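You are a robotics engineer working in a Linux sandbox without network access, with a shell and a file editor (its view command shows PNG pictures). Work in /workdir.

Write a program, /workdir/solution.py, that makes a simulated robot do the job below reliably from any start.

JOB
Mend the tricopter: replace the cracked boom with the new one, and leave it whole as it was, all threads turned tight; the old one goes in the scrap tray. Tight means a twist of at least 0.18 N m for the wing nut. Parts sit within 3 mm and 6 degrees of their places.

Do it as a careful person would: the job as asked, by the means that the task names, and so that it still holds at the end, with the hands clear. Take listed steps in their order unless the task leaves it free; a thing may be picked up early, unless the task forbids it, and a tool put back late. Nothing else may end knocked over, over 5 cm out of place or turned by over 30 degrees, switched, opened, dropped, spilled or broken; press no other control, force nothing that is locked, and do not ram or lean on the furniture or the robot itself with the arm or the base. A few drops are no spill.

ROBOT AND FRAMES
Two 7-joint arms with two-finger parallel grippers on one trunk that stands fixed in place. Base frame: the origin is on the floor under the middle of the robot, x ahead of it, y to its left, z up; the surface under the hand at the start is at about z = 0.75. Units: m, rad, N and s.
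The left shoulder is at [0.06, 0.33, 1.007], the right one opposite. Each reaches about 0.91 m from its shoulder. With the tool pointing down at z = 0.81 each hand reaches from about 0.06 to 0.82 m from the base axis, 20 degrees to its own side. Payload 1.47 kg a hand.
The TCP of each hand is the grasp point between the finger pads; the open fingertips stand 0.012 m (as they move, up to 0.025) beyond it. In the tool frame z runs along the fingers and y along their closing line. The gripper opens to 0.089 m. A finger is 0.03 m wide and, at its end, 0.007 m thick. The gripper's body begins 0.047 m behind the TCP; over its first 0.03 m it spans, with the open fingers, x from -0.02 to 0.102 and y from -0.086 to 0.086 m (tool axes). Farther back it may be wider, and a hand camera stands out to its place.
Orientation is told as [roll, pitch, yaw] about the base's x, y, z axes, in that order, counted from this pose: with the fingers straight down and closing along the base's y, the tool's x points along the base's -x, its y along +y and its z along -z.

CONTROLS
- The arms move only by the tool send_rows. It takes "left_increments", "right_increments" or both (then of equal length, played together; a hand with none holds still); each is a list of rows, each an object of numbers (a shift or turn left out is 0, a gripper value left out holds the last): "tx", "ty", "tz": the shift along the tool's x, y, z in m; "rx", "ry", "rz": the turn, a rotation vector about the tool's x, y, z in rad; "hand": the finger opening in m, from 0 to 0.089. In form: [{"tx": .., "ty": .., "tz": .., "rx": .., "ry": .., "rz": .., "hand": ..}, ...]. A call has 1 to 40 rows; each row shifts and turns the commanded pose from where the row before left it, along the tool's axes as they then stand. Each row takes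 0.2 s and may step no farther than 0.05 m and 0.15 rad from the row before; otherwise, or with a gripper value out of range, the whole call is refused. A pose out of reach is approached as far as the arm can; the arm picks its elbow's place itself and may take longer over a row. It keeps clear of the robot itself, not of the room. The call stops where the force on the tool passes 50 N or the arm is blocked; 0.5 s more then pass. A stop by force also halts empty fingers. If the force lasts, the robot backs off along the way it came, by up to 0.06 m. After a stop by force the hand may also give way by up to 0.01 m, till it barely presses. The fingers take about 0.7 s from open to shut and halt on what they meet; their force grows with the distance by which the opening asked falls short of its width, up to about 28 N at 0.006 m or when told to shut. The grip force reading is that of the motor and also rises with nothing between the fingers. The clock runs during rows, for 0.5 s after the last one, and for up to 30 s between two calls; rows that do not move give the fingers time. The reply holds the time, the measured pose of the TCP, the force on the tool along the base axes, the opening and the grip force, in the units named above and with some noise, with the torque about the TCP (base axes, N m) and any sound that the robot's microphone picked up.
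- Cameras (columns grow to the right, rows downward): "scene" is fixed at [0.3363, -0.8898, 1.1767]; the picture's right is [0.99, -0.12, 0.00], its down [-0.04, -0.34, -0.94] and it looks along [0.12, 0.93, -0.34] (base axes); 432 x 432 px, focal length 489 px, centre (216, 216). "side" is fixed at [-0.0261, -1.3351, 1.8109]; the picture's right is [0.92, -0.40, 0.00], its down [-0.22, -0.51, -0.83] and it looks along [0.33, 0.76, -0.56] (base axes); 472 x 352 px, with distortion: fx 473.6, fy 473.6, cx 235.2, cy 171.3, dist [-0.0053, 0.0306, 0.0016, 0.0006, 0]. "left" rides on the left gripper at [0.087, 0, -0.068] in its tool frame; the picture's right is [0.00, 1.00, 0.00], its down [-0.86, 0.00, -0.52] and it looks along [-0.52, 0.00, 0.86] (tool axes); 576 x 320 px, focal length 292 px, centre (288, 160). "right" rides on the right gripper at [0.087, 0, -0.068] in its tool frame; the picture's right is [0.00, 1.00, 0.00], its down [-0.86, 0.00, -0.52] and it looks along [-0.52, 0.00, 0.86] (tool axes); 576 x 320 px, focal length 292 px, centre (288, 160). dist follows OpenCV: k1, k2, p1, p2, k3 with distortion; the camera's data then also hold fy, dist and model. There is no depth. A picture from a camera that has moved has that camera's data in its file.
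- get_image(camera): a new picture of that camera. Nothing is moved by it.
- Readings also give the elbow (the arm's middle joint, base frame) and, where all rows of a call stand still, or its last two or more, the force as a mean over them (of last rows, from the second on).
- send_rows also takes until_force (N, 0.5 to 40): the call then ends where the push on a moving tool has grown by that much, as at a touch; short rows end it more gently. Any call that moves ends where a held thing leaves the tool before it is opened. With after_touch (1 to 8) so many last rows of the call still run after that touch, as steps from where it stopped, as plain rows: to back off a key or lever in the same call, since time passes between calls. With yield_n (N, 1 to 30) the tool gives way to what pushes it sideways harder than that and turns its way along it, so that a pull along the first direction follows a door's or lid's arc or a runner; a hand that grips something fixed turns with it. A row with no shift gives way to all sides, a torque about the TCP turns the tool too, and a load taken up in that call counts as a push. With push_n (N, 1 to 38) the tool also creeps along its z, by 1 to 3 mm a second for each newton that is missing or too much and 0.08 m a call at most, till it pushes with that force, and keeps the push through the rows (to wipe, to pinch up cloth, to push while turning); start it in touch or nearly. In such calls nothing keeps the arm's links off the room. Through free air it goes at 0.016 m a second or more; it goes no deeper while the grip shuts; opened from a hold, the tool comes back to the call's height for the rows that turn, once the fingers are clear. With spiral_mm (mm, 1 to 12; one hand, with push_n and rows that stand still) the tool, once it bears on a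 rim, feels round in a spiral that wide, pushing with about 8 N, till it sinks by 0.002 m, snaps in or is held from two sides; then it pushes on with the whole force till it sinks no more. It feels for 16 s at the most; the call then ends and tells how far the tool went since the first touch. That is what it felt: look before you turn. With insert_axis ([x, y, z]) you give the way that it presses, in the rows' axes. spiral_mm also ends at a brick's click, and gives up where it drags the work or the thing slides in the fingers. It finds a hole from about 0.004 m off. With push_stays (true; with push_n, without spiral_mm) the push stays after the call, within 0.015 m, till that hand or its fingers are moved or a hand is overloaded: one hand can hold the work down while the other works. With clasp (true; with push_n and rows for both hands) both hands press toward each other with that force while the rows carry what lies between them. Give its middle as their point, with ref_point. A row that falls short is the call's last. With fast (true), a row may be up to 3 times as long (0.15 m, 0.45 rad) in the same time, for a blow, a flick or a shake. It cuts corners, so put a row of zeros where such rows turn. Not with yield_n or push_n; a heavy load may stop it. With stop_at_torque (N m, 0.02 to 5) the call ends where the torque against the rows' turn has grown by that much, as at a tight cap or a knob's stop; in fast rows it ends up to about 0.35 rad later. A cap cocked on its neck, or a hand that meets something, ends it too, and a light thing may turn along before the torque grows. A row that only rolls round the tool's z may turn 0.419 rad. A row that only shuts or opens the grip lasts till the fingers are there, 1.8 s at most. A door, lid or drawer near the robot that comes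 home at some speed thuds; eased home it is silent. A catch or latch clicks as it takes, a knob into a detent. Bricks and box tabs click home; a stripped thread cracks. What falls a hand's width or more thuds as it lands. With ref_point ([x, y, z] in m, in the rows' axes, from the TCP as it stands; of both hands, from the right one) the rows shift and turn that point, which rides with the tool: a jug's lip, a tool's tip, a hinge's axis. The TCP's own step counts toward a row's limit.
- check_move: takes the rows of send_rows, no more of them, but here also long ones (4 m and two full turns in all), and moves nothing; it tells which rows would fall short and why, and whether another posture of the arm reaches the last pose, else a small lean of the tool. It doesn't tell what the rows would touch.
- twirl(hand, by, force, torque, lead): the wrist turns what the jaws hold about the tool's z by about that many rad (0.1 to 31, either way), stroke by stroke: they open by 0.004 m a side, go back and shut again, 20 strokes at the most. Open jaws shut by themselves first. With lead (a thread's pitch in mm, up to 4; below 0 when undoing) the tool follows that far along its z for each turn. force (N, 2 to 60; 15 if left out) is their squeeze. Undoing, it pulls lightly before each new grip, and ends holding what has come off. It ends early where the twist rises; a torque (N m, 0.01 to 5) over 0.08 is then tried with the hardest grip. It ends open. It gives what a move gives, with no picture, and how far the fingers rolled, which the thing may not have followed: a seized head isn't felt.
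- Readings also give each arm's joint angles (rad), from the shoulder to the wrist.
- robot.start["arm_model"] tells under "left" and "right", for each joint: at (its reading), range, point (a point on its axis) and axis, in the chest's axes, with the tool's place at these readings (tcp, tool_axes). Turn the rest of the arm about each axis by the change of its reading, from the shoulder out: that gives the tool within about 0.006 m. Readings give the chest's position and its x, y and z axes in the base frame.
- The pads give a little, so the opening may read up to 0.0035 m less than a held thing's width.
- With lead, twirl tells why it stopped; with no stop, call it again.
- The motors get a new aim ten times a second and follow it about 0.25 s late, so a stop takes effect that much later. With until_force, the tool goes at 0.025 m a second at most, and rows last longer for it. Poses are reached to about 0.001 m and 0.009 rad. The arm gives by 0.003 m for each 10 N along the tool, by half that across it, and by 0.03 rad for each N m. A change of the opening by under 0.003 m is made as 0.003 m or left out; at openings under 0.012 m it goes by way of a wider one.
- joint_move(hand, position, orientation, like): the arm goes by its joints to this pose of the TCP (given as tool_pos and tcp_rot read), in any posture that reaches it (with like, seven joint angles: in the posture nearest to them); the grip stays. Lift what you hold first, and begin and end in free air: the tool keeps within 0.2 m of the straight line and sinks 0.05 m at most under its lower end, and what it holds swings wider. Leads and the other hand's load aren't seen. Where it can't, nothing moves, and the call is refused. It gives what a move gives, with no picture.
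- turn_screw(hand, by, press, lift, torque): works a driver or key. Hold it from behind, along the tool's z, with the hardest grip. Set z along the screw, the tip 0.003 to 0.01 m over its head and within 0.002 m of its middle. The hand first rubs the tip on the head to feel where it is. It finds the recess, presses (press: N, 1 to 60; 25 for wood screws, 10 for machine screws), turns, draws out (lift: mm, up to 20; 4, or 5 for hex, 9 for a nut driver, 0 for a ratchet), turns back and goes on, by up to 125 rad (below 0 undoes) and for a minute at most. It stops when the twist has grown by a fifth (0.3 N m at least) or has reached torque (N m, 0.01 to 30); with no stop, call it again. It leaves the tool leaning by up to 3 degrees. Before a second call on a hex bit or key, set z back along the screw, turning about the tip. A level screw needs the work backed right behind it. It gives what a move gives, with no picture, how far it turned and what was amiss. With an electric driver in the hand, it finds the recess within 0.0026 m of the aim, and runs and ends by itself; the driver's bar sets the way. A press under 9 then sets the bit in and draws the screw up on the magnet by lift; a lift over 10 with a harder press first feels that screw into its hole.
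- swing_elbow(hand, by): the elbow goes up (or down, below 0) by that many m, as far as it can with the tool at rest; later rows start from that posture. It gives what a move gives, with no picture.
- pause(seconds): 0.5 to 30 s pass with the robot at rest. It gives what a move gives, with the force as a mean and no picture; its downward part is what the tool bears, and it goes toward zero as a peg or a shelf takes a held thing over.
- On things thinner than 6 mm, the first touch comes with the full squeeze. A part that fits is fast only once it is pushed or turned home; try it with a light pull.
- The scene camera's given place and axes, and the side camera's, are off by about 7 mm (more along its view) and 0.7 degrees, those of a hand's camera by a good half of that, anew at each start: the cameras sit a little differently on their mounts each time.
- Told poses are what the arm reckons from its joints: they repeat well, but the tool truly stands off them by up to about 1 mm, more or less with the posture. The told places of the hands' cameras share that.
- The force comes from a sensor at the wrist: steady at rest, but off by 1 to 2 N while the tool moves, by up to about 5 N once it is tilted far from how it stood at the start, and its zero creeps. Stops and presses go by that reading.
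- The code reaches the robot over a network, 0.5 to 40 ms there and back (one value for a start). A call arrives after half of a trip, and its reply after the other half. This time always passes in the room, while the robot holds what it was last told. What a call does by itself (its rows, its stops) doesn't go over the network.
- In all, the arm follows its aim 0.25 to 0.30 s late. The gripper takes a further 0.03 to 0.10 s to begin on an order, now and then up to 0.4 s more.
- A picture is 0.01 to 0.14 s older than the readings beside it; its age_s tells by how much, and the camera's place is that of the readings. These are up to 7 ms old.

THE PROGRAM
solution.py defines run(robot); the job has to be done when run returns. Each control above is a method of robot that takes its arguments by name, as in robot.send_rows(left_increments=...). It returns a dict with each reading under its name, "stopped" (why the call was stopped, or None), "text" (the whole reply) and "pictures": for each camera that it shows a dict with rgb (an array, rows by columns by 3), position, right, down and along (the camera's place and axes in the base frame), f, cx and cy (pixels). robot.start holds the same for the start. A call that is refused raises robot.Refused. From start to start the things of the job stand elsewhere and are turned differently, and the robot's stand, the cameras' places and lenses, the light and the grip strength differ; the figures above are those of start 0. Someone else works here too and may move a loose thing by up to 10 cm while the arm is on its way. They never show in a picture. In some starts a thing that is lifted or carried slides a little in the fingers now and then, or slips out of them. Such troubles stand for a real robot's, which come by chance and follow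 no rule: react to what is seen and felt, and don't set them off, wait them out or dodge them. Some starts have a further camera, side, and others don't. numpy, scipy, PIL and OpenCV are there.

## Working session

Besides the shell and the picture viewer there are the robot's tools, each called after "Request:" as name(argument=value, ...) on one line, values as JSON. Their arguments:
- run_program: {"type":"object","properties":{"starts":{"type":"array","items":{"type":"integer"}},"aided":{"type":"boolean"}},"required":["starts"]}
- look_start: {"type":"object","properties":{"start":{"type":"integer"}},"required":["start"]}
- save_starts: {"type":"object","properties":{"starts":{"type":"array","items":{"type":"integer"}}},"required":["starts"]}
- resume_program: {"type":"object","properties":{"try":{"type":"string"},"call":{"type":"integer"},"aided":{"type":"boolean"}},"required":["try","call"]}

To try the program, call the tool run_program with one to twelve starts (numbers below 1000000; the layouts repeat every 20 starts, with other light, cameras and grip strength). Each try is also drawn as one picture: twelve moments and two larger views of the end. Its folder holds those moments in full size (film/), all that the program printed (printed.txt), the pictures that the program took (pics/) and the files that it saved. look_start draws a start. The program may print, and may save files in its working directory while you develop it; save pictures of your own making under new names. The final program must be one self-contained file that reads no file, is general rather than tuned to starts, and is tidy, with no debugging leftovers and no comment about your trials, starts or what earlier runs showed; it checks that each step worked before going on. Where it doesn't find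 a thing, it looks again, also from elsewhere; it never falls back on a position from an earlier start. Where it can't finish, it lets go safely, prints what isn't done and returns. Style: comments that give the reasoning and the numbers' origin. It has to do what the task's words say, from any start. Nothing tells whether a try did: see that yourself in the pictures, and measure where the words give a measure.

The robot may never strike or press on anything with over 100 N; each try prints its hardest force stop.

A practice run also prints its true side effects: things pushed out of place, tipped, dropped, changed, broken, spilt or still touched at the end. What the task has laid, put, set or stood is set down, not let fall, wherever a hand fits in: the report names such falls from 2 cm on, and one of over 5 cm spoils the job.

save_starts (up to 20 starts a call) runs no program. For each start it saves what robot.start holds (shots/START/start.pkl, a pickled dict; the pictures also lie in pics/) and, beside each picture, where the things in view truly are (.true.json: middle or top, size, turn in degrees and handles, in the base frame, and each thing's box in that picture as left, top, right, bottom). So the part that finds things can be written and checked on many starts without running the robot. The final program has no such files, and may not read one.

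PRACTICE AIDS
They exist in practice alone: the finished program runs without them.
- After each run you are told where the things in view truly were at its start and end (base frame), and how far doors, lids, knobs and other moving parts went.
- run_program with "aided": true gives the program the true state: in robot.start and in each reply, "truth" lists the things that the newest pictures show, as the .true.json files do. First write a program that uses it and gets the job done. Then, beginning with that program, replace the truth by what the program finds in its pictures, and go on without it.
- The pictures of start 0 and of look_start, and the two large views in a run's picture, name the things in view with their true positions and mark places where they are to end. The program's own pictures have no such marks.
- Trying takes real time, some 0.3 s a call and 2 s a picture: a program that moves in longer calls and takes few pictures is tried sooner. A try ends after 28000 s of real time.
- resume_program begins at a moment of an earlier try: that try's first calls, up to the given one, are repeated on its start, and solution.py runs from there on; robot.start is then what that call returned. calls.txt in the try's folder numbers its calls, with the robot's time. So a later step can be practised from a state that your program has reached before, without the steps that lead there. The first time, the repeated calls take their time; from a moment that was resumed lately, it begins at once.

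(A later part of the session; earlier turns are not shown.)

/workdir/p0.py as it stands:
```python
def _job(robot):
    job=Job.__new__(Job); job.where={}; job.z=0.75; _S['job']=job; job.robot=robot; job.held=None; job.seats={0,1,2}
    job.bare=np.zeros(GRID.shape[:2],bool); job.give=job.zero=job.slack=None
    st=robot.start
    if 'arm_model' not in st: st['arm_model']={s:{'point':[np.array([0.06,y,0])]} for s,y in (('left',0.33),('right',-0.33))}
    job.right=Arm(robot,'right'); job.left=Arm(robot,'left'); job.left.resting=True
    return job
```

```bash
cd /workdir && cat arm.py dev.py build.sh mk.py lg.sh
```

```text
# ---------------------------------------------------------------- the arms

class Mishap(Exception):
    """A step went wrong; it can be begun again after a new look."""


class Slip(Mishap):
    pass


ROW_KEYS = ('tx', 'ty', 'tz', 'rx', 'ry', 'rz')


def angles(T):
    return Rotation.from_matrix(T[:3, :3]).as_euler('xyz')


def turn_between(A, B):
    return Rotation.from_matrix(relative(A, B)[:3, :3]).magnitude()


class Arm:
    def __init__(self, robot, side):
        self.robot, self.side = robot, side
        self.sign = 1 if side == 'left' else -1
        start = robot.start
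        self.shoulder = start['chest position'] + start['arm_model'][side]['point'][0] @ np.array(start['chest axes'])
        self.mount = np.zeros(6)
        self.width = None
        self.resting = side == 'right'
        self.read(start)
        self.aim = self.pose

    def read(self, reply):
        side = self.side
        roll, pitch, yaw = reply[side + '_tcp_rot']
        self.pose = frame(reply[side + '_tool_pos'], yaw, pitch, roll)
        self.force = np.array(reply.get(side + '_mean force', reply[side + '_wrist_force']))
        self.twist = reply[side + '_wrist_torque'][2]
        self.gap = reply[side + '_finger_gap']
        self.joints = reply[side + '_joint angles']
        self.wrist = self.joints[6]

    def look(self):
        views = []
        while not views or (len(views) < 3 and views[-1].washed_out > 0.04):
            views.append(View(self.robot.get_image(camera=self.side)['pictures'][self.side], self.mount, self.gap))
        return min(views, key=lambda view: view.washed_out)

    def bearing(self, p):
        return math.atan2(p[1] - self.shoulder[1], p[0] - self.shoulder[0])

    def wrist_at(self, p, yaw):
        return wrap(self.sign * (yaw - self.bearing(p)) - math.pi)

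    def yaw_for(self, p, wrist):
        return self.bearing(p) + self.sign * (wrist + math.pi)

    def nearest_yaw(self, T, period, wrist):
        wanted = self.yaw_for(origin(T), wrist)
        return wanted + wrap(yaw_of(T) - wanted, period)

    def reach(self, z):
        return 0.076 + math.sqrt(0.649 ** 2 - (z - self.shoulder[2] + 0.247) ** 2)

    def in_reach(self, p):
        out = np.clip(apart(p, self.shoulder), 0.25, self.reach(p[2]) - 0.02)
        return at(self.shoulder + out * heading(self.bearing(p)), p[2])

    def row(self, shift=(0, 0, 0), turn=(0, 0, 0)):
        shift, turn = np.round(shift, 4), np.round(turn, 4)
        step = frame(shift)
        step[:3, :3] = Rotation.from_rotvec(turn).as_matrix()
        self.aim = self.aim @ step
        return dict(zip(ROW_KEYS, map(float, [*FLIP @ shift, *FLIP @ turn])))

    def line(self, goal, step=0.04, turn=None):
        start, first = origin(self.aim), angles(self.aim)
        shift, change = origin(goal) - start, wrap(angles(goal) - first)
        change[2] = change[2] if turn is None else turn
        n = max(1, math.ceil(max(np.linalg.norm(shift) / step, np.linalg.norm(change) / 0.14)))
        rows = []
        for t in np.arange(1, n + 1) / n:
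            ahead = relative(self.aim, frame(start + t * shift, *(first + t * change)[::-1]))
            rows.append(self.row(origin(ahead), Rotation.from_matrix(ahead[:3, :3]).as_rotvec()))
        return rows

    def spin(self, angle, step=0.4):
        n = math.ceil(abs(angle) / step)
        return [self.row(turn=(0, 0, angle / n)) for _ in range(n)]

    def play(self, rows, **how):
        for i in range(0, len(rows), 40):
            reply = self.robot.send_rows(**{self.side + '_increments': rows[i:i + 40]}, **how)
            self.read(reply)
            if reply['stopped']:
                self.aim = self.pose
                break
        if self.width is not None and self.gap < self.width - 0.003:
            self.width = None
            raise Slip('it slipped out of the fingers')
        return reply['stopped']

    def winding(self, goal):
        short = wrap(yaw_of(goal) - yaw_of(self.aim))
        swing = self.bearing(origin(goal)) - self.bearing(origin(self.aim))

        def end(turn):
            return abs(self.wrist + self.sign * (turn - swing))
        turns = [short + k * 2 * math.pi for k in (0, -1, 1)]
        if min(map(end, turns)) > 2.6:
            aim = self.aim
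            for turn in (t for t in turns if end(t) < 3.7):
                rows, self.aim = self.line(goal, 0.05, turn), aim
                rows = rows if len(rows) <= 40 else None
                if rows and 'every row is in reach' in self.robot.check_move(**{self.side + '_increments': rows})['text']:
                    return turn
        return min(turns, key=end)

    def twisted(self):
        return abs(self.joints[0]) > 1.7 or abs(self.joints[2]) > 1.5

    def lift_elbow(self):
        self.read(self.robot.swing_elbow(hand=self.side, by=0.3))

    def swing(self, goal):
        p, (roll, pitch, yaw) = origin(goal), angles(goal)
        like = [-self.sign * self.bearing(p) - 0.15, self.joints[1], 0, self.joints[3], 0, self.joints[5], self.wrist_at(p, yaw)]
        reply = self.robot.joint_move(hand=self.side, position=p.tolist(), orientation=[roll, pitch, yaw], like=like)
        self.read(reply)
        self.aim = self.pose
        if reply['stopped']:
            raise Mishap('the arm was stopped: ' + reply['stopped'])

    def go(self, goal, step=0.04, gap=None, exact=False, **how):
        for _ in range(3):
            far = apart(origin(goal), origin(self.aim)) > 0.08 or turn_between(goal, self.aim) > 0.6
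            rows = self.line(goal, step, self.winding(goal))
            if gap is not None:
                rows[0]['hand'] = gap
            stop = self.play(rows, **how)
            if stop:
                raise Mishap('the hand was stopped: ' + stop)
            miss, skew = np.linalg.norm(origin(goal) - origin(self.pose)), turn_between(goal, self.pose)
            if miss > 0.004 or skew > 0.04:
                self.lift_elbow()
                self.aim = self.pose
                continue
            if far:
                self.lift_elbow()
            if exact and (np.linalg.norm(origin(goal) - origin(self.pose)) > 0.0007 or skew > 0.008):
                self.aim = self.pose
                self.play(self.line(goal))
            return
        raise Mishap('the %s hand cannot reach there' % self.side)

    def by(self, shift):
        return shifted(self.aim, shift)

    def lower(self, z, force=3.0, slow=0.012):
        rows = self.line(raised(self.aim, z + slow), 0.005) if self.aim[2, 3] > z + slow + 0.001 else []
        rows += self.line(raised(self.aim, z), 0.001)
        return self.play(rows, until_force=force) is not None

    def rest(self):
        self.play([{}] * 4)
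        return self.force

    def grip(self, width, squeeze=0.011):
        self.play([{'hand': max(0.0, width - squeeze)}])
        if abs(self.gap - width) > 0.003:
            raise Mishap('the fingers closed on %.0f mm instead of %.0f' % (1000 * self.gap, 1000 * width))
        self.width = self.gap

    def release(self, gap):
        self.width = None
        self.play([{'hand': gap}])


# ======== development only
import json as _json, traceback as _tb, builtins as _b
np.set_printoptions(suppress=True, linewidth=200, precision=4)
_S = dict(n=0, t=0.0, truth=[], rec=[])
def _log(*a):
    with open('log.txt', 'a') as f: _b.print(f"{_S['n']:3d} {_S['t']:5.0f}", *a, file=f)
def print(*a): _b.print(*a); _log('PRINT', *a)
def _who(): return '>'.join(f.name for f in _tb.extract_stack() if not f.name.startswith('_') and f.name in vars(Job) and f.name not in ('persist', 'travel', 'look'))
class _Robot:
    def __init__(s, r): s.r = r; s.start = r.start; s.Refused = r.Refused
    def __getattr__(s, k):
        def _f(**kw):
            _S['n'] += 1
            o = getattr(s.r, k)(**kw); _S['t'] = o.get('time', _S['t'])
            side = 'left' if 'left_increments' in kw or kw.get('hand') == 'left' or kw.get('camera') == 'left' else 'right'
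            if k == 'get_image':
                _S['truth'] = o.get('truth', []); a = getattr(_S['job'], side)
                for t in _S['truth']:
                    if t['name'] in ('tricopter hub', 'scrap tray', 'cracked boom', 'clamp disc', 'wing nut', 'leaflet'):
                        c = _S.setdefault('c', {}).get(t['name']); _S['c'][t['name']] = t['centre']
                        if c is not None and t['name'] in ('tricopter hub', 'scrap tray', 'leaflet') and apart(c, t['centre']) > 0.008: _log('MOVED', t['name'], c, t['centre'])
                _S['rec'].append(dict(n=_S['n'], tag=_who(), side=side, pose=a.pose.tolist(), gap=a.gap, mount=list(a.mount), z=_S['job'].z, truth=_S['truth'], where={k: v.tolist() for k, v in _S['job'].where.items()}))
                _json.dump(_S['rec'], open('rec.json', 'w')); _log('pic', _who())
            elif k == 'check_move': _log('check', o['text'][:150])
            elif k == 'joint_move': _log(side[0], 'joint', _who(), o[side + '_tool_pos'], 'E', o[side + '_elbow'], np.round(o[side + '_joint angles'], 2), o['stopped'] or '')
            elif k == 'send_rows':
                h = [l for l in o['text'].split('\n') if 'heard' in l]
                _log(side[0], _who(), len(kw[side + '_increments']), 'p', o[side + '_tool_pos'], 'y', o[side + '_tcp_rot'][2], 'q7', o[side + '_joint angles'][6], 'F', o.get(side + '_mean force', o[side + '_wrist_force']), 'T', o[side + '_wrist_torque'][2], 'g', o[side + '_finger_gap'], *(['Ey', o['left_elbow'][1]] if side == 'left' else []), *(['Q', np.round(o[side + '_joint angles'][:6], 1)] if 'stand_up' in _who() or abs(o[side + '_joint angles'][0]) > 1.7 else []), ('STOP ' + o['stopped'][:40]) if o['stopped'] else '', *h)
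            return o
        return _f
def _true(name, T):
    n = {'hub': 'tricopter hub', 'tray': 'scrap tray', 'old boom': 'cracked boom', 'new boom': 'boom'}.get(name, name); out = []
    for t in _S['truth']:
        if t['name'] == n:
            y = math.radians(t['yaw']); c = np.array(t['centre'])
            if name == 'hub': c = c + 0.02975 * heading(y + math.pi / 2); y -= math.pi / 6
            if 'boom' in name: c = c - 0.0585 * heading(y)
            out.append((apart(c, origin(T)) if T is not None else 0, c, y, t['tilt'], t['foot_top_z']))
    if not out: return ''
    _, c, y, tilt, z = min(out, key=lambda o: o[0])
    if T is None: return f'truth {c} tilt {tilt} z {z}'
    per = {'clamp disc': math.pi / 3, 'wing nut': math.pi, 'tray': math.pi}.get(name, 2 * math.pi)
    return f"err {((origin(T) - c)[:2] * 1000).round(1)} {math.degrees(wrap(yaw_of(T) - y, per)):.1f} tilt {tilt} z {z}"
def _wrap(cls, k, f):
    g = getattr(cls, k)
    def _w(*a, **kw):
        o = g(*a, **kw); f(o, *a); return o
    setattr(cls, k, _w)
_wrap(Job, '__init__', lambda o, j, r: _S.update(job=j))
_wrap(Job, 'spy', lambda T, j, v, n: _log('  spy', n, None if T is None else (origin(T), round(math.degrees(yaw_of(T)), 1), round(T[2, 2], 2)), _true(n, T)))
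_wrap(Job, 'over_hub', lambda o, j, f: _log('  hub', origin(j.where['hub']), round(math.degrees(yaw_of(j.where['hub'])), 1), _true('hub', j.where['hub'])))
_wrap(Job, 'feel_table', lambda o, j: _log('  table', j.z))
_wrap(Job, 'calibrate', lambda o, j, a: _log('  mount', a.mount))
_wrap(Job, 'rivet_misses', lambda o, j: _log('  rivet miss', [None if m is None else (m * 1000).round(1).tolist() for m in o]))
_wrap(Job, 'rescue', lambda o, j, a, n, v: _log('  rescue', n, o))
TRIES = 3
_wrap(Job, 'fetch', lambda o, j, a, n: _log('  inside', n, origin(o) * 1000, yaw_of(o)))
_run = run
def run(robot):
    try: _run(_Robot(robot))
    except Exception:
        _log(_tb.format_exc()); raise
#!/bin/bash
cd /workdir; cat see.py arm.py job.py > solution.py
for f in "$@"; do cat $f >> solution.py; done
python3 -m py_compile solution.py && python3 -m pyflakes solution.py 2>/dev/null; wc -l solution.py
"""mk.py RUN CALL 'code' : solution that resumes with the job state recorded at that call"""
import sys,json,subprocess,base64,zlib
exec(open('h.py').read())
run_,n=sys.argv[1],int(sys.argv[2])
P=[p for p in pics(run_) if p['n']<=n]; r=P[-1]; bare=np.zeros(GRID.shape[:2],bool)
for p in P: bare|=p['v'].plan(morph(p['v'].table,cv2.MORPH_OPEN,3),r['z'])>0.9
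m=[p['mount'] for p in P if p['side']=='right'][-1]
body='\n'.join('    '+l for l in sys.argv[3].split('\n'))
open('p2.py','w').write(f'''
def run(robot):
  import base64,zlib
  robot=_Robot(robot); job=_job(robot); arm=job.right; arm.resting=False; _S['n']=0
  job.where={{k:np.array(v) for k,v in { {k:v.tolist() for k,v in r['where'].items()}!r}.items()}}; job.z={r['z']}; arm.mount=np.array({m!r})
  job.bare=np.frombuffer(zlib.decompress(base64.b64decode({base64.b64encode(zlib.compress(bare.tobytes()))!r})),bool).reshape(GRID.shape[:2]).copy()
  job.disc_yaw=0.0; job.strokes=13
  try:
{body}
  except Exception:
    _log(_tb.format_exc()); raise
''')
subprocess.run(['./build.sh','dev.py','p0.py','p2.py'])
#!/bin/bash
# lg.sh run [from] [to] : compact log
awk -v a=${2:-0} -v b=${3:-9999} '$1>=a && $1<=b' runs/$1/log.txt | grep -v ' pic ' | sed 's/take_nut_off>//; s/take_disc_off>//; s/scrap_old_boom>//g; s/fit_new_boom>//; s/put_disc_back>//; s/screw_nut_on>//; s/survey>//; s/, /,/g; s/array//; s/np.float64//; s/  */ /g' | cut -c1-${W:-150}
```

```bash
cd /workdir && sed -n 1,420p job.py
```

```text
# ---------------------------------------------------------------- the job

Part = namedtuple('Part', 'pieces grip width opening middle radius')
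PARTS = {
    'wing nut': Part([NUT], frame((0, 0, 0.037)), 0.004, 0.03, 0.0, 0.02),
    'clamp disc': Part([DISC], frame((0, 0, 0.025)), 0.055, 0.075, 0.0, 0.03),
    'old boom': Part(BOOM, frame((0.051, 0, 0.029)), 0.012, 0.036, 0.058, 0.072),
    'new boom': Part(BOOM, frame((0.051, 0, 0.029)), 0.012, 0.036, 0.058, 0.072),
}
Toppled = namedtuple('Toppled', 'pinch width opening tilt')
TOPPLED = {
    'wing nut': Toppled((0, 0, 0.0163), 0.035, 0.048, math.radians(65)),
    'new boom': Toppled((0.111, 0, 0.041), 0.028, 0.044, math.radians(75)),
}
DISC_Z, NUT_Z, STUD_Z = 0.018, 0.030, 0.038
CARRY = 0.056
HOVER = 0.105
CLEAR_OF_WINGS = 0.045
PITCH = 0.001
TRIES = 5


class Job:
    def __init__(self, robot):
        self.robot = robot
        self.right, self.left = Arm(robot, 'right'), Arm(robot, 'left')
        self.z = 0.75
        self.bare = np.zeros(GRID.shape[:2], bool)
        self.where = {}
        self.seats = {0, 1, 2}
        self.held = None
        self.give = self.zero = self.slack = None
        self.strokes = 0
        self.disc_yaw = None
        self.first_views = [self.note(View(robot.start['pictures'][arm.side], arm.mount, arm.gap)) for arm in (self.right, self.left)]

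    # ---- looking

    def note(self, view):
        self.bare |= view.plan(morph(view.table, cv2.MORPH_OPEN, 3), self.z) > 0.9
        return view

    def look(self, arm):
        return self.note(arm.look())

    def loose(self, p):
        sticks = np.vstack([place(seat(self.where['hub'], k), stick(0, 0.11)) for k in self.seats])
        return np.linalg.norm(sticks[:, :2] - p[:2], axis=1).min() > 0.012 and self.near_a_hand(p)

    def boom_in(self, view, name):
        prior = self.where.get(name)
        T = fit_boom(view, prior) if prior is not None and upright(prior) else None
        if T is not None:
            return T
        for quality, T in find_booms(view, self.z, self.loose):
            if quality > 0.68 and cracked(view, T) == (name == 'old boom'):
                fitted = fit_boom(view, T) if upright(T) else None
                return T if fitted is None else fitted
        return None

    def spy(self, view, name):
        prior = self.where.get(name)
        if name == 'hub':
            T = None if prior is None else fit_hub(view, prior)
            T = find_hub(view, self.z, prior) if T is None else T
        elif name == 'tray':
            T = find_tray(view, self.z, prior)
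        elif name == 'clamp disc':
            found = find_disc(view, self.z if prior is None else prior[2, 3], prior)
            T = found and found[0]
            if found and apart(origin(T), self.middle('hub')) > 0.15 and view.on_table(place(T, ring(0.045, 0, 24))) < 0.4:
                T = None
        elif name == 'wing nut':
            T = find_nut(view, self.z, prior, self.loose)
        else:
            T = self.boom_in(view, name)
        if T is None or not self.near_a_hand(origin(T)):
            return None
        self.where[name] = T
        return T

    def near_a_hand(self, p):
        return p[0] > 0.2 and abs(p[1]) < 0.65 and min(apart(p, arm.shoulder) for arm in (self.right, self.left)) < 0.8

    def middle(self, name):
        return place(self.where[name], (PARTS[name].middle if name in PARTS else 0, 0, 0))

    def around(self, arm, p):
        for wrist in np.array([2.35, 0.8, -0.8, -2.35]) * (1 if arm.wrist > 0 else -1):
            yaw = arm.yaw_for(p, wrist)
            self.travel(arm, frame(arm.in_reach(at(p + 0.01 * heading(yaw), self.z + 0.2)), yaw), 0.08)
            yield self.look(arm)

    def all_over(self, arm):
        for out, wrist in ((0.48, -2.2), (0.48, 0.0), (0.48, 2.2), (0.58, 2.8), (0.58, 0.0)):
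            for bearing in ((0.1, 0.65, -0.3) if arm is self.right else (-0.2, -0.7)):
                p = arm.in_reach(at(arm.shoulder + out * heading(bearing), self.z + 0.25))
                self.travel(arm, frame(p, arm.yaw_for(p, wrist)))
                yield self.look(arm)

    def search(self, arm, name):
        if self.held is not None:
            self.put_aside(arm)
            self.search(arm, name)
            raise Mishap('the %s had been moved' % name)
        for _ in range(3 * (name in self.where)):
            views = []
            for view in self.around(arm, self.middle(name)):
                if self.spy(view, name) is not None:
                    return self.where[name]
                views.append(view)
            if name not in PARTS or not self.rescue(arm, name, views):
                break
        for view in self.all_over(arm):
            if self.spy(view, name) is not None:
                return self.where[name]
        raise Mishap('the %s is nowhere to be seen' % name)

    def sight(self, arm, name):
        T = self.spy(self.look(arm), name)
        return self.search(arm, name) if T is None else T

    def over_hub(self, offset):
        arm = self.right
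        for _ in range(4):
            hub = self.where['hub']
            self.travel(arm, offset(hub))
            view = self.look(arm)
            T = fit_hub(view, hub)
            if T is None and self.spy(view, 'hub') is None:
                self.search(arm, 'hub')
            elif T is not None:
                self.where['hub'] = T
                return view
        raise Mishap('the hub cannot be made out')

    # ---- finding room

    def walls(self):
        _, labels = cv2.connectedComponents((~morph(self.bare, cv2.MORPH_CLOSE, 3)).astype(np.uint8))
        return depth(labels != labels[0, 0])

    def room(self, but):
        room = depth(morph(self.bare, cv2.MORPH_CLOSE, 3))
        for name in self.where.keys() - {but}:
            extent = {'hub': 0.148, 'tray': 0.112}.get(name) or PARTS[name].radius
            room = np.minimum(room, distances(self.middle(name)) - extent)
        return room

    def free_spot(self, arms, radius, cost, but=None):
        views = self.all_over(arms[0])
        while True:
            room = self.room(but)
            total = cost + 3 * np.clip(0.12 - self.walls(), 0, None) + 3 * np.clip(radius + 0.03 - room, 0, None)
            total[room < radius] = np.inf
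            for arm in arms:
                out = distances(arm.shoulder)
                total += 3 * np.clip(out - 0.58, 0, None)
                total[(out < (0.3 if arm is self.right else 0.38)) | (out > 0.68)] = np.inf
            if np.isfinite(total.min()):
                return at(GRID[np.unravel_index(total.argmin(), total.shape)], self.z)
            if self.held is not None or next(views, None) is None:
                raise Mishap('there is no free place on the table')

    def travel(self, arm, goal, gap=None, exact=False):
        other = self.left if arm is self.right else self.right
        self.withdraw(other)
        if arm.resting or (arm.twisted() and self.held is None):
            if arm.aim[2, 3] < self.z + HOVER + 0.05:
                arm.go(raised(arm.aim, self.z + HOVER + 0.06), 0.02)
            p = arm.in_reach(at(origin(goal), max(goal[2, 3], self.z + HOVER + 0.06)))
            arm.resting = False
            arm.swing(frame(p, arm.yaw_for(p, np.clip(arm.wrist_at(p, yaw_of(goal)), -2.8, 2.8))))
        high = max(arm.aim[2, 3], goal[2, 3])
        if apart(origin(arm.aim), origin(goal)) > 0.02 or turn_between(arm.aim, goal) > 0.2:
            high = max(high, self.z + (HOVER if self.held is None else CARRY + PARTS[self.held].grip[2, 3]))
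        if high > arm.aim[2, 3] + 0.002:
            arm.go(raised(arm.aim, min(high, self.z + HOVER + 0.02)) if arm.aim[2, 3] < self.z + HOVER else arm.aim, 0.015)
        step = 0.04 if self.held is None else 0.025
        start, end = origin(arm.aim), origin(goal)
        if turn_between(arm.aim, goal) > 0.6 and high < self.z + 0.18:
            walls = self.walls()
            if walls[distances(start, end) < CELL].min(initial=1) < 0.1:
                detour = distances(start) + distances(end) + 9 * (walls < 0.11) + 9 * (distances(arm.shoulder) > 0.66)
                via = at(GRID[np.unravel_index(detour.argmin(), detour.shape)], high)
                arm.go(shifted(arm.aim, via - start), step)
                arm.go(shifted(goal, via - end), step)
        if goal[2, 3] < self.z + HOVER - 0.002 and goal[2, 3] < high - 0.002:
            arm.go(raised(goal, min(high, self.z + HOVER)), step, gap)
            arm.go(goal, 0.01, exact=exact, until_force=5)
        else:
            arm.go(goal, step, gap, exact)

    def withdraw(self, arm):
        if not arm.resting:
            if arm.aim[2, 3] < self.z + HOVER + 0.02:
                arm.go(raised(arm.aim, self.z + HOVER + 0.02), 0.02)
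            p = at(arm.shoulder + 0.32 * heading(0.2 * arm.sign - 0.3), self.z + (0.3 if arm is self.right else 0.45))
            arm.swing(frame(p, arm.yaw_for(p, np.clip(arm.wrist, -2.7, 2.7))))
            arm.resting = True

    # ---- picking up and setting down

    def grip_pose(self, arm, name):
        T = self.where[name]
        if not upright(T):
            if name not in TOPPLED:
                return frame(at(place(T, (0.051, 0, 0.012)), self.z + 0.027), yaw_of(T))
            return frame(at(place(T, TOPPLED[name].pinch), self.z + 0.0265), math.atan2(-T[1, 2], -T[0, 2]))
        if name == 'wing nut':
            T = frame(origin(T), arm.nearest_yaw(T, math.pi, 0.0))
        elif name == 'clamp disc':
            T = frame(origin(T), self.disc_grip_yaw(arm, T))
        return T @ PARTS[name].grip

    def disc_grip_yaw(self, arm, T):
        if T[2, 3] > self.z + 0.01:
            return arm.nearest_yaw(self.where['hub'], math.pi / 3, 0.0)
        return arm.yaw_for(origin(T), 0.0)

    def reach_for(self, arm, name):
        unseen = blocked = 0
        for _ in range(8):
            standing = upright(self.where[name])
            hold = PARTS[name] if standing else TOPPLED.get(name, PARTS[name])
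            self.travel(arm, raised(self.grip_pose(arm, name), self.z + HOVER), hold.opening)
            self.sight(arm, name)
            goal = self.grip_pose(arm, name)
            if apart(origin(goal), origin(arm.aim)) > 0.015 or turn_between(goal, arm.aim) > 0.2 or \
                    arm.aim[2, 3] > self.z + HOVER + 0.01 or upright(self.where[name]) != standing:
                continue
            arm.go(raised(goal, max(goal[2, 3] + 0.03, self.z + 0.078)), 0.02, exact=True)
            if arm.lower(goal[2, 3], 4.0, 0.0):
                blocked += 1
                if blocked > standing:
                    self.rescue(arm, name, list(self.around(arm, self.middle(name))))
            elif standing and self.spy(self.look(arm), name) is None and not unseen:
                unseen += 1
            else:
                goal = self.grip_pose(arm, name)
                if apart(origin(goal), origin(arm.pose)) < 0.006 and turn_between(goal, arm.pose) < 0.15:
                    if np.linalg.norm(origin(goal) - origin(arm.pose)) > 0.0008 or turn_between(goal, arm.pose) > 0.02:
                        arm.aim = arm.pose
                        arm.go(goal)
                    return hold
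        raise Mishap('the %s could not be gripped' % name)

    def fetch(self, arm, name):
        if name not in self.where:
            self.search(arm, name)
        for _ in range(4):
            hold = self.reach_for(arm, name)
            arm.grip(hold.width)
            self.held = name
            if hold is PARTS[name]:
                inside = relative(arm.pose, self.where[name])
                yaw = yaw_of(inside) if name == 'clamp disc' else yaw_of(inside) - wrap(yaw_of(inside), math.pi)
                return frame((inside[0, 3], 0, inside[2, 3]), yaw)
            self.stand_up(arm)
        raise Mishap('the %s will not stand' % name)

    def stand_up(self, arm):
        name = self.held
        here, radius, room = origin(arm.pose), PARTS[name].radius + 0.03, self.room(name)
        plans = []
        for wrist in (-1.0, 1.0):
            yaw = arm.yaw_for(here, wrist)
            behind = [ndimage.shift(room, -d * heading(yaw)[:2] / CELL, order=0) for d in (0.06, 0.12)]
            cost = distances(here) + 4 * np.clip(0.05 - np.minimum(*behind), 0, None) + 3 * np.clip(0.5 - distances(arm.shoulder), 0, None)
            p = self.free_spot([arm], radius, cost, name)
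            plans.append((cost.flat[distances(p).argmin()] + 0.02 * abs(arm.wrist - wrist), p, yaw))
        _, p, yaw = min(plans, key=lambda plan: plan[0])
        self.lift(arm)
        self.travel(arm, frame(at(p, arm.aim[2, 3]), yaw))
        tilted = frame(at(p, self.z + 0.075), yaw, TOPPLED[name].tilt)
        arm.go(tilted, 0.02, until_force=10)
        arm.lower(self.z + 0.015, 3.0, 0.045)
        arm.release(TOPPLED[name].opening + 0.01)
        self.held = None
        self.where[name] = frame(at(p - 0.015 * heading(yaw), self.z), yaw)
        arm.go(arm.by(0.05 * arm.aim[:3, 2] + 0.02 * UP), 0.01)
        arm.go(frame(at(p, self.z + HOVER + 0.03), yaw), 0.02)
        self.sight(arm, name)

    def rescue(self, arm, name, views):
        hub, part = self.where['hub'], PARTS[name]
        booms = [place(seat(hub, k), piece) for k in self.seats for piece in BOOM]
        others = [place(self.where[n], piece) for n in self.where.keys() & PARTS.keys() - {name} for piece in PARTS[n].pieces]
        fixed = [place(hub, piece) for piece in HUB] + [place(self.where['tray'], piece) for piece in TRAY_WALLS]
        points, _ = views[0].patch(at(self.middle(name), self.z), 0.13, 0.001)
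        floor = relief(booms + others + fixed, points)
        masks = []
        for view in views:
            mask = {'wing nut': (greyness(view) > 0.6) & (view.norm[..., 1] > 0.62), 'clamp disc': view.orange}.get(name, view.timber)
            masks.append(mask & view.open & ~morph(outline(view, np.eye(4), booms), cv2.MORPH_DILATE, 3))
        for spots in carve(views, masks, points, floor):
            middle = spots.mean(0)
            size = np.linalg.norm(spots - middle, axis=1).max() / part.radius
            if not 0.3 < size < 1.3 or self.bare[abs(distances(middle) - 0.07) < CELL].mean() < 0.55:
                continue
            tips, opening = pinch_for(spots, points, floor)
            if tips is not None:
                break
        else:
            return False
        p = self.free_spot([arm], part.radius + 0.04, distances(middle), name)
        goal = frame(origin(tips) + 0.025 * UP, arm.nearest_yaw(tips, math.pi, 0.0))
        self.travel(arm, raised(goal, self.z + HOVER), opening, exact=True)
        arm.lower(goal[2, 3], 4.0, 0.0)
        self.where[name] = frame(at(middle, self.z), yaw_of(goal)) @ frame((-part.middle, 0, 0))
        arm.play([{'hand': 0.0}])
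        unloaded = arm.rest()
        arm.go(arm.by(0.006 * UP), 0.002)
        if arm.gap > 0.002 and arm.rest()[2] > unloaded[2] - 1.8:
            arm.width, self.held = arm.gap, name
            arm.go(raised(arm.aim, self.z + HOVER), 0.005)
            self.travel(arm, frame(at(p, self.z + HOVER), yaw_of(goal)))
            arm.lower(self.z + 0.025, 3.0, 0.04)
            self.where[name] = shifted(self.where[name], at(p - origin(goal), 0))
        else:
            arm.go(arm.by(-0.006 * UP), 0.002)
        arm.release(opening)
        self.held = None
        return True

    def lift(self, arm):
        arm.go(raised(arm.aim, self.z + CARRY + PARTS[self.held].grip[2, 3]), 0.008)

    def set_down(self, arm, z):
        name = self.held
        arm.lower(z - 0.004, 3.0, 0.014)
        if arm.pose[2, 3] > z + 0.01:
            self.bare &= distances(origin(arm.pose)) > PARTS[name].radius
            raise Mishap('something lies where the %s was to be set down' % name)
        arm.release(PARTS[name].opening)
        self.held = None
        self.where[name] = raised(arm.pose @ np.linalg.inv(PARTS[name].grip), self.z)

    def park(self, arm, p, yaw):
        name = self.held
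        self.travel(arm, frame(at(p, arm.aim[2, 3]), yaw))
        self.set_down(arm, self.z + PARTS[name].grip[2, 3])
        arm.go(raised(arm.aim, self.z + HOVER), 0.02)
        self.sight(arm, name)

    def put_aside(self, arm):
        name = self.held
        self.lift(arm)
        self.park(arm, self.free_spot([arm], PARTS[name].radius + 0.02, distances(origin(arm.aim)), name), yaw_of(arm.aim))

    def parking(self, name):
        hub = self.where['hub']
        cost = distances(origin(hub))
        for other in ('tray', 'new boom'):
            cost = cost + 2 * np.clip(0.12 - distances(place(hub, (0.08, 0, 0)), self.middle(other)), 0, None)
        if self.scrapper(seat(hub)) is None:
            cost = cost + np.clip(0.75 - distances(self.left.shoulder), 0, None)
        return self.free_spot([self.right], PARTS[name].opening / 2 + 0.025, cost, name)

    # ---- the steps

    def find(self, name):
        if name in self.where or not any(self.spy(view, name) is not None for view in self.first_views):
            self.search(self.right, name)

    def survey(self):
        self.find('hub')
        self.calibrate(self.right)
        self.first_views[0].remount(self.right.mount)
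        self.find('tray')
        self.find('new boom')
        if self.scrapper(seat(self.where['hub'])) is self.left:
            self.calibrate(self.left)

    def feel_table(self):
        arm = self.right
        p = self.free_spot([arm], 0.05, distances(origin(arm.pose)))
        self.travel(arm, frame(at(p, self.z + HOVER), arm.yaw_for(p, -2.2)), 0.0)
        if not arm.lower(self.z - 0.02, 4.0, 0.0):
            raise Mishap('the table is not where it should be')
        arm.go(arm.by(0.004 * UP))
        if not arm.lower(arm.aim[2, 3] - 0.008, 3.0):
            raise Mishap('the table is not where it should be')
        self.z = arm.pose[2, 3] - fingertip(arm.gap)
        arm.go(raised(arm.aim, self.z + HOVER), 0.03, gap=CLEAR_OF_WINGS)

    def calibrate(self, arm):
        seen = []
        for wrist, height in ((-2.2, 0.15), (-2.2, HOVER), (-0.7, HOVER), (0.8, HOVER), (2.2, HOVER), (2.2, 0.15)):
            p = arm.in_reach(at(origin(self.where['hub']), self.z + height))
            self.travel(arm, frame(p, arm.yaw_for(p, wrist)), CLEAR_OF_WINGS)
            view = self.look(arm)
            found = find_disc(view, self.z + DISC_Z, self.where['hub'])
            if found:
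                seen.append((view, *found))
            if not found or apart(origin(found[0]), origin(self.where['hub'])) > 0.02:
                self.sight(arm, 'hub')
        seen = [s for s in seen if apart(origin(s[1]), origin(seen[-1][1])) < 0.02]
        if len(seen) < 4:
            raise Mishap('the clamp disc was not seen well enough to check the camera')
        first = seen[0][1]

        def misses(x):
            out = [x[:6] / (0.012, 0.012, 0.02, 0.025, 0.025, 0.025)]
            for view, T, dots, uv in seen:
                view.remount(x[:6])
                sixths = yaw_of(T) - yaw_of(first) - wrap(yaw_of(T) - yaw_of(first), math.pi / 3)
                out.append((view.pixels(place(nudged(first, x[6:] + (0, 0, sixths)), dots)) - uv).ravel())
            return np.concatenate(out)
        x = solve(misses, np.zeros(9))
        if np.median(np.abs(misses(x))) > 0.8:
            raise Mishap('the views of the clamp disc do not agree')
        arm.mount = x[:6]
        disc = self.where['clamp disc'] = nudged(first, x[6:])
        self.where['hub'] = shifted(self.where['hub'], at(origin(disc) - origin(self.where['hub']), 0))
        self.disc_yaw = yaw_of(disc) - yaw_of(self.where['hub'])

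    def on_stud(self, height, wrist=None, yaw=None):
```

```bash
cd /workdir && sed -n 421,900p job.py
```

```text
        def offset(hub):
            p = origin(hub) + height * UP
            return frame(p, self.right.yaw_for(p, wrist) if yaw is None else yaw)
        return offset

    def pinch_nut(self, wrist):
        arm = self.right
        view = self.over_hub(self.on_stud(HOVER, wrist))
        hub = self.where['hub']
        quality, nut = fit_nut(view, greyness(view), standing_nuts(origin(hub) + NUT_Z * UP))
        ray, offset = origin(nut) + 0.012 * UP - view.eye, (origin(nut) - origin(hub))[:2]
        rise = np.clip(-ray[2] * (offset @ ray[:2]) / (ray[:2] @ ray[:2]), 0, 0.008)
        if quality < 0.45 or np.linalg.norm(offset + rise * ray[:2] / ray[2]) > 0.004:
            return None
        self.over_hub(self.on_stud(HOVER, yaw=arm.nearest_yaw(nut, math.pi, wrist)))
        base = frame(origin(self.where['hub']) + (NUT_Z + rise * (rise > 0.002)) * UP, yaw_of(arm.aim)) @ PARTS['wing nut'].grip
        arm.go(base, 0.005, CLEAR_OF_WINGS, exact=True, until_force=5)
        self.zero, self.slack = arm.rest(), arm.twist
        arm.grip(0.004)
        return arm.aim

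    def bear(self, base, force):
        arm = self.right
        if self.give is None:
            self.give = -0.0002 * heading(arm.bearing(origin(base))) - 0.00055 * UP
        for _ in range(5):
            arm.play(arm.line(shifted(arm.aim, origin(base) + force * self.give - origin(arm.aim)), 0.005) + [{}] * 3)
            miss = arm.force - self.zero - force * UP
            self.give = np.clip(self.give + miss * (0.0002, 0.0002, 0.0004) / force, (-0.0004, -0.0004, -0.0008), 0.0004)
            if np.abs(miss).max() < 2:
                break

    def hold_at(self, p):
        arm = self.right
        return arm.line(shifted(arm.aim, p - origin(arm.aim)), 0.007)

    def regrip(self, base, back, rise, look):
        arm = self.right
        arm.width = None
        p = origin(base) + rise * UP
        arm.play(self.hold_at(origin(base)) + [{'hand': CLEAR_OF_WINGS}] + self.hold_at(p) + arm.spin(back))
        hub = fit_hub(arm.look(), self.where['hub']) if look else None
        if hub is not None:
            self.where['hub'] = hub
            p = at(origin(hub), p[2])
        if hub is not None or np.linalg.norm(origin(arm.pose) - p) > 0.0015:
            arm.aim = arm.pose
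            arm.go(frame(p, yaw_of(arm.pose)))
        self.slack = arm.twist
        arm.grip(0.004)
        return arm.aim

    def nut_holds(self, base, lifts=(0.003,)):
        arm = self.right
        rows = self.hold_at(origin(base))
        for lift in lifts:
            arm.play(rows + arm.line(raised(arm.aim, base[2, 3] + lift), 0.002) + [{}] * 4)
            if arm.force[2] - self.zero[2] < -1.3:
                return True
            rows = []
        return False

    def risen(self, base):
        return base[2, 3] - self.z - NUT_Z - PARTS['wing nut'].grip[2, 3]

    def unscrew(self):
        arm = self.right
        base = self.pinch_nut(1.2)
        if base is None:
            return False
        self.bear(base, 15)
        turn = arm.wrist + math.pi / 2
        for stroke in range(24):
            nearly = self.risen(base) > 0.004
            rows = self.hold_at(origin(base) + (6 if nearly else 15) * self.give)
            if stroke == 0:
                rows += arm.spin(0.5, 0.1)
            if arm.play(rows + arm.spin(turn - 0.5 * (stroke == 0))):
                raise Mishap('the wing nut does not turn')
            self.held = 'wing nut'
            if nearly and not self.nut_holds(base, (0.003, 0.009, 0.015, 0.02)):
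                self.strokes = min(13, stroke + 1)
                return True
            self.held = None
            base = self.regrip(base, -math.pi, PITCH * turn / (2 * math.pi) * (self.risen(base) < 0.006), stroke % 3 == 0)
            turn = math.pi
        raise Mishap('the wing nut does not come off')

    def take_nut_off(self):
        arm = self.right
        p = self.parking('wing nut')
        if self.unscrew():
            self.lift(arm)
            self.park(arm, p, arm.yaw_for(p, 0.0))
        else:
            self.where.setdefault('wing nut', self.where['hub'])
            self.sight(arm, 'wing nut')

    def take_disc_off(self):
        arm = self.right
        view = self.over_hub(self.on_stud(HOVER, 0.0))
        found = find_disc(view, self.z + DISC_Z, self.where['hub'])
        if found and apart(origin(found[0]), origin(self.where['hub'])) < 0.005:
            self.where['clamp disc'] = found[0]
            p = self.parking('clamp disc')
            self.fetch(arm, 'clamp disc')
            self.lift(arm)
            self.park(arm, p, arm.yaw_for(p, 0.0))
        else:
            self.where['clamp disc'] = raised(self.where['clamp disc'], self.z)
            self.sight(arm, 'clamp disc')

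    def tray_goal(self, arm):
        tray = self.where['tray']
        spots = place(tray, box((-0.012, 0, 0.012), (-0.01, 0, 0.01), (0,)))
        reach = arm.reach(self.z + CARRY + 0.03) - 0.008
        p = min(spots, key=lambda p: apart(p, origin(tray)) + 9 * max(0, apart(p, arm.shoulder) + 0.007 - reach))
        yaw = arm.nearest_yaw(tray, math.pi, 0.0)
        p = p - 0.007 * heading(yaw)
        return frame(at(p, self.z + CARRY + 0.029), yaw) if apart(p, arm.shoulder) < reach else None

    def in_tray(self, view):
        inside = place(self.where['tray'], box(np.arange(-0.09, 0.09, 0.002), np.arange(-0.044, 0.045, 0.002), (0.02,)))
        return view.share(view.timber, inside) > 0.012 and view.share(view.red, inside) > 0.3

    def across_tray(self, arm, height):
        for _ in range(4):
            tray = self.where['tray']
            yaw = arm.nearest_yaw(tray @ frame((0, 0, 0), math.pi / 2), math.pi, 0.0)
            self.travel(arm, frame(arm.in_reach(at(origin(tray) + 0.03 * heading(yaw), self.z + height)), yaw))
            view = self.look(arm)
            T = self.spy(view, 'tray')
            if T is None:
                self.search(arm, 'tray')
            elif apart(origin(T), origin(tray)) < 0.02:
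                return view
        raise Mishap('the tray cannot be made out')

    def scrapper(self, boom):
        """The arm that reaches both the boom and the tray, if there is one."""
        grip = boom @ PARTS['old boom'].grip
        for arm in (self.right, self.left):
            if self.tray_goal(arm) is not None and apart(origin(grip), arm.shoulder) < 0.69 and \
                    (arm is self.right or abs(arm.wrist_at(origin(grip), yaw_of(grip))) < 2.8):
                return arm
        return None

    def pass_on(self, name, giver):
        arms = (self.right, self.left)
        p = self.free_spot(arms, 0.075, distances(self.middle(name)) + distances(self.middle('tray')), name)
        yaw = min(np.arange(0, 6.28, 0.1), key=lambda yaw: max(abs(arm.wrist_at(p, yaw)) for arm in arms))
        self.fetch(giver, name)
        self.lift(giver)
        self.park(giver, p, yaw)

    def scrap_old_boom(self):
        name = 'old boom'
        self.where.setdefault(name, seat(self.where['hub']))
        self.seats.discard(0)
        if self.scrapper(self.where[name]) is None:
            self.pass_on(name, min((self.right, self.left), key=lambda arm: self.tray_goal(arm) is not None))
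        arm = self.scrapper(self.where[name])
        if arm is None:
            raise Mishap('the tray is out of reach')
        self.fetch(arm, name)
        self.lift(arm)
        self.across_tray(arm, CARRY + 0.029)
        goal = self.tray_goal(arm)
        if goal is None:
            raise Mishap('the tray is out of reach')
        self.travel(arm, goal)
        self.set_down(arm, self.z + 0.004 + 0.029)
        if not self.in_tray(self.across_tray(arm, HOVER + 0.02)):
            raise Mishap('the old boom is not in the tray')
        del self.where[name]

    def rivet_misses(self):
        rays = [[], [], []]
        for turn in (0.9, -0.9):
            view = self.over_hub(lambda hub: hub @ frame((0, 0, HOVER), turn))
            for k in range(3):
                T = seat(self.where['hub'], k)
                uv = find_rivet(view, T, 0.008)
                if uv is not None:
                    way = view.onto(uv, self.z) - view.eye
                    across = np.eye(3) - np.outer(way, way) / (way @ way)
                    rays[k].append((across, across @ (view.eye - place(T, RIVET))))
        return [np.linalg.solve(pair[0][0] + pair[1][0], pair[0][1] + pair[1][1]) if len(pair) == 2 else None
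                for pair in rays]

    def fit_new_boom(self):
        arm, name = self.right, 'new boom'
        to_hand = np.linalg.inv(self.fetch(arm, name))
        self.lift(arm)
        self.over_hub(lambda hub: seat(hub) @ frame((-0.012, 0, CARRY)) @ to_hand)
        goal = seat(self.where['hub']) @ to_hand
        arm.go(shifted(goal, CARRY * UP))
        arm.go(shifted(goal, 0.02 * UP), 0.006, exact=True, until_force=5)
        for _ in range(4):
            arm.lower(goal[2, 3] - 0.005, 6.0, 0.02)
            grip = arm.pose
            arm.release(PARTS[name].opening)
            self.held = None
            self.where[name] = seat(self.where['hub'])
            miss = self.rivet_misses()[0]
            if miss is None or not -0.002 < miss[2] < 0.009:
                break
            if miss[2] < 0.0025 and math.hypot(*miss[:2]) < 0.0022:
                del self.where[name]
                self.seats.add(0)
                return
            self.travel(arm, grip, exact=True)
            arm.grip(PARTS[name].width)
            self.held = name
            arm.go(arm.by(0.005 * UP), 0.002)
            arm.go(shifted(raised(grip, arm.aim[2, 3]), -at(miss, 0)), exact=True)
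        raise Mishap('the new boom is not in its seat')

    def put_disc_back(self):
        arm, name = self.right, 'clamp disc'
        inside = self.fetch(arm, name)
        self.lift(arm)

        def over_stud(height):
            def offset(hub):
                wanted = frame(origin(hub), yaw_of(hub) + self.disc_yaw - yaw_of(inside))
                yaw = arm.nearest_yaw(wanted, math.pi / 3, 0.0) + yaw_of(inside)
                return frame(origin(hub) + height * UP, yaw) @ np.linalg.inv(inside)
            return offset
        self.over_hub(over_stud(CARRY))
        goal = over_stud(DISC_Z)(self.where['hub'])
        for hop in np.vstack([np.zeros(3), ring(0.001, 0, 6), ring(0.002, 0, 12)]):
            arm.go(shifted(goal, hop + (STUD_Z - DISC_Z + 0.005) * UP), 0.005, exact=True)
            arm.lower(goal[2, 3] - 0.004, 3.0, 0.03)
            if arm.pose[2, 3] < goal[2, 3] + 0.005:
                break
            if arm.pose[2, 3] < goal[2, 3] + 0.012:
                raise Mishap('the clamp disc stands high')
            arm.go(arm.by(0.005 * UP))
        else:
            raise Mishap('the clamp disc does not go over the stud')
        arm.release(PARTS[name].opening)
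        self.held = None
        self.where[name] = raised(self.where['hub'], self.z + DISC_Z)
        view = self.over_hub(lambda hub: raised(arm.aim, self.z + HOVER))
        if self.spy(view, name) is None or apart(self.middle(name), self.middle('hub')) > 0.002:
            raise Mishap('the clamp disc does not lie flat on the booms')

    def start_nut(self):
        arm, name = self.right, 'wing nut'
        inside = self.fetch(arm, name)
        self.lift(arm)
        self.over_hub(self.on_stud(CARRY + 0.037, -math.pi / 2))
        yaw = yaw_of(arm.aim)
        top = frame(origin(self.where['hub']) + STUD_Z * UP, yaw) @ frame(-origin(inside))
        for hop in np.vstack([np.zeros(3), ring(0.001, 0, 6)]):
            arm.go(shifted(top, hop + 0.006 * UP), 0.005, exact=True)
            self.zero = arm.rest()
            if not arm.lower(top[2, 3] - 0.008, 3.0, 0.02):
                break
            base = frame(origin(arm.pose), yaw)
            arm.play(self.hold_at(origin(base) + 4 * self.give) + arm.spin(-math.pi, 0.3))
            if self.nut_holds(base):
                self.held = None
                del self.where[name]
                return shifted(base, min(0, 0.0065 - self.risen(base)) * UP)
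            arm.go(arm.by(0.005 * UP))
            arm.play(arm.spin(math.pi))
        raise Mishap('the wing nut does not take the thread')

    def screw_nut_on(self):
        arm = self.right
        if 'wing nut' in self.where:
            if apart(self.middle('wing nut'), self.middle('hub')) < 0.04:
                self.take_nut_off()
            base = self.regrip(self.start_nut(), math.pi, -PITCH / 2, True)
        else:
            base, self.strokes = self.pinch_nut(-math.pi / 2), 0
            if base is None:
                raise Mishap('the wing nut is not on the stud')
        for stroke in range(24):
            if stroke < self.strokes - 4:
                if arm.play(self.hold_at(origin(base) + 12 * self.give) + arm.spin(arm.wrist - math.pi / 2), stop_at_torque=0.22):
                    self.strokes = 0
                    continue
            elif self.tighten(base):
                return
            rise = -PITCH / 2 if self.risen(base) > 0.0003 else 0
            base = self.regrip(base, math.pi, rise, stroke % 3 == 2)
        raise Mishap('the wing nut does not come tight')

    def tighten(self, base):
        arm = self.right
        self.bear(base, 20)
        for _ in range(40):
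            twist = arm.twist - self.slack
            if twist > 0.29:
                arm.play(arm.spin(0.06) + self.hold_at(origin(base)))
                arm.release(CLEAR_OF_WINGS)
                return True
            if arm.wrist > (1.5 if twist < 0.07 else 2.7):
                return False
            if arm.play(arm.spin(-np.clip((0.31 - twist) / 1.1, 0.05, 0.27), 0.14)):
                raise Mishap('the wing nut is jammed')
        return False

    def inspect(self):
        self.over_hub(self.on_stud(HOVER + 0.03, 0.0))

    def recover(self):
        for arm in (self.right, self.left):
            arm.read(self.robot.pause(seconds=0.5))
            arm.aim = arm.pose
            if arm.width is not None and self.held is not None:
                self.put_aside(arm)
            elif arm.pose[2, 3] < self.z + HOVER + 0.03:
                if self.held is not None:
                    self.where[self.held] = raised(arm.pose @ np.linalg.inv(PARTS[self.held].grip), self.z)
                    self.held = None
                arm.release(max(arm.gap + 0.012, 0.03))
                arm.go(raised(arm.aim, self.z + HOVER + 0.03), 0.02)

    def persist(self, step):
        for _ in range(TRIES):
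            try:
                step()
                return True
            except (Mishap, self.robot.Refused) as mishap:
                print('Trying again:', mishap)
            try:
                self.recover()
            except (Mishap, self.robot.Refused) as mishap:
                print('While clearing the hands:', mishap)
        return False


def distances(a, b=None):
    offset = GRID - at(a, 0)
    if b is not None:
        way = at(b - a, 0)
        offset = offset - np.clip(offset @ way / max(way @ way, 1e-9), 0, 1)[..., None] * way
    return np.linalg.norm(offset, axis=2)


def run(robot):
    job = Job(robot)
    steps = [('feel the table', job.feel_table),
             ('find the parts', job.survey),
             ('take the wing nut off', job.take_nut_off),
             ('take the clamp disc off', job.take_disc_off),
             ('lay the cracked boom in the scrap tray', job.scrap_old_boom),
             ('fit the new boom', job.fit_new_boom),
             ('put the clamp disc back', job.put_disc_back),
             ('screw the wing nut tight', job.screw_nut_on),
             ('check the tricopter', job.inspect)]
    for i, (_, step) in enumerate(steps):
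        if not job.persist(step):
            print('Not done: ' + '; '.join(what for what, _ in steps[i:]))
            break
    else:
        print('The tricopter is mended.')
    for arm in (job.left, job.right):
        job.persist(lambda: job.withdraw(arm))
```

```bash
cd /workdir && cat p0.py; ./lg.sh 027_start36 95 125; ls runs | tail -30; sed -n 100,112p runs/027_start36/calls.txt
```

```text
def _job(robot):
    job=Job.__new__(Job); job.where={}; job.z=0.75; _S['job']=job; job.robot=robot; job.held=None; job.seats={0,1,2}
    job.bare=np.zeros(GRID.shape[:2],bool); job.give=job.zero=job.slack=None
    st=robot.start
    if 'arm_model' not in st: st['arm_model']={s:{'point':[np.array([0.06,y,0])]} for s,y in (('left',0.33),('right',-0.33))}
    job.right=Arm(robot,'right'); job.left=Arm(robot,'left'); job.left.resting=True
    return job
 96 148 r unscrew>regrip 1 p [0.5649,-0.0229,0.8223] y 2.023 q7 1.714 F [-0.4,-0.2,-0.1] T 0.0 g 0.0448 
 97 149 r unscrew>regrip 1 p [0.5647,-0.023,0.8221] y 2.023 q7 1.714 F [-0.63,-0.25,-0.21] T -0.01 g 0.0038 
 98 151 r unscrew 9 p [0.5651,-0.0225,0.8225] y -1.12 q7 -1.157 F [-1.8,-2.5,6.5] T -0.04 g 0.0038 
 99 154 r unscrew>nut_holds 9 p [0.5648,-0.0228,0.824] y -1.118 q7 -1.159 F [-0.44,-0.22,-3.24] T -0.01 g 0.0038 
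100 157 r unscrew>regrip 11 p [0.5648,-0.0236,0.8222] y 2.025 q7 1.712 F [-0.3,-0.2,-0.2] T 0.0 g 0.0448 
101 158 r unscrew>regrip 1 p [0.5651,-0.0231,0.8226] y 2.023 q7 1.714 F [0.04,-0.29,0.04] T 0.0 g 0.0038 
102 160 r unscrew 9 p [0.5656,-0.0232,0.8228] y -1.12 q7 -1.155 F [0.9,-0.2,7.0] T -0.01 g 0.0038 
103 163 r unscrew>nut_holds 9 p [0.5648,-0.023,0.8253] y -1.119 q7 -1.159 F [-0.48,-0.1,-0.03] T 0.0 g 0.0038 
104 166 r unscrew>nut_holds 13 p [0.5647,-0.0229,0.8292] y -1.119 q7 -1.162 F [0.17,-0.52,-0.05] T -0.01 g 0.0038 
105 167 r lift 2 p [0.5644,-0.0228,0.8427] y -1.119 q7 -1.171 F [0.1,-0.3,-0.3] T -0.01 g 0.0038 
106 168 r park 14 p [0.581,-0.1202,0.8428] y -1.955 q7 -0.59 F [-0.4,-0.5,-0.3] T -0.03 g 0.0 STOP stopped in row 7 (right hand): the held 
106 168 PRINT Trying again: it slipped out of the fingers
108 171 r recover 1 p [0.5809,-0.1202,0.8428] y -1.955 q7 -0.59 F [-0.31,-0.25,0.04] T 0.0 g 0.0301 
109 172 r recover 3 p [0.5808,-0.1199,0.8851] y -1.955 q7 -0.618 F [-0.3,-0.5,-0.1] T -0.01 g 0.0301 
111 176 r unscrew>pinch_nut>over_hub 14 p [0.5645,-0.0226,0.8553] y 2.487 q7 1.295 F [-0.4,-0.4,0.0] T -0.01 g 0.0301 
113 177 hub [ 0.565 -0.0226 0.7504] -148.4 err [-0.3 -0.7] -0.4 tilt 0 z [0.75,0.788]
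114 177 spy wing nut None truth [ 0.604 -0.091 0.758] tilt 90 z [0.75,0.766]
115 179 r sight>search 1 p [0.5644,-0.0231,0.8552] y 2.491 q7 1.29 F [-0.43,-0.14,-0.29] T 0.0 g 0.0301 
116 180 r sight>search 4 p [0.5971,-0.1326,0.9512] y 2.491 q7 1.054 F [0.1,-0.4,-0.2] T -0.01 g 0.0301 
118 181 spy wing nut None truth [ 0.604 -0.091 0.758] tilt 90 z [0.75,0.766]
119 185 r sight>search 12 p [0.5934,-0.1043,0.9504] y -2.224 q7 -0.384 F [-0.1,-0.4,-0.1] T 0.0 g 0.0301 
121 186 spy wing nut None truth [ 0.604 -0.091 0.758] tilt 90 z [0.75,0.766]
122 189 r sight>search 12 p [0.5648,-0.1078,0.9513] y -0.654 q7 -1.894 F [-0.3,-0.1,0.1] T -0.02 g 0.0301 
124 190 spy wing nut None truth [ 0.604 -0.091 0.758] tilt 90 z [0.75,0.766]
125 191 r sight>search 1 p [0.5653,-0.1077,0.9509] y -0.656 q7 -1.974 F [-0.1,0.12,-0.35] T -0.01 g 0.0301 
020_start17
021_start10
021_start2
022_start20
022_start21
022_start23
022_start24
022_start25
022_start26
022_start27
022_start28
022_start29
022_start32
022_start33
022_start34
027_start20
027_start22
027_start24
027_start27
027_start30
027_start31
027_start32
027_start35
027_start36
027_start37
027_start38
027_start39
028_start35
029_start37
030_start24
100 156.7 s send_rows
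101 157.9 s send_rows
102 160.3 s send_rows
103 162.6 s send_rows
104 165.8 s send_rows
105 166.8 s send_rows
106 168.5 s send_rows
107 169.5 s pause
108 170.7 s send_rows
109 171.9 s send_rows
110 172.9 s pause
111 176.3 s send_rows
112 177.2 s swing_elbow
```

```bash
cd /workdir && python3 mk.py 027_start36 109 "job.persist(job.take_nut_off); job.persist(job.screw_nut_on)"
```

```text
1719 solution.py
```

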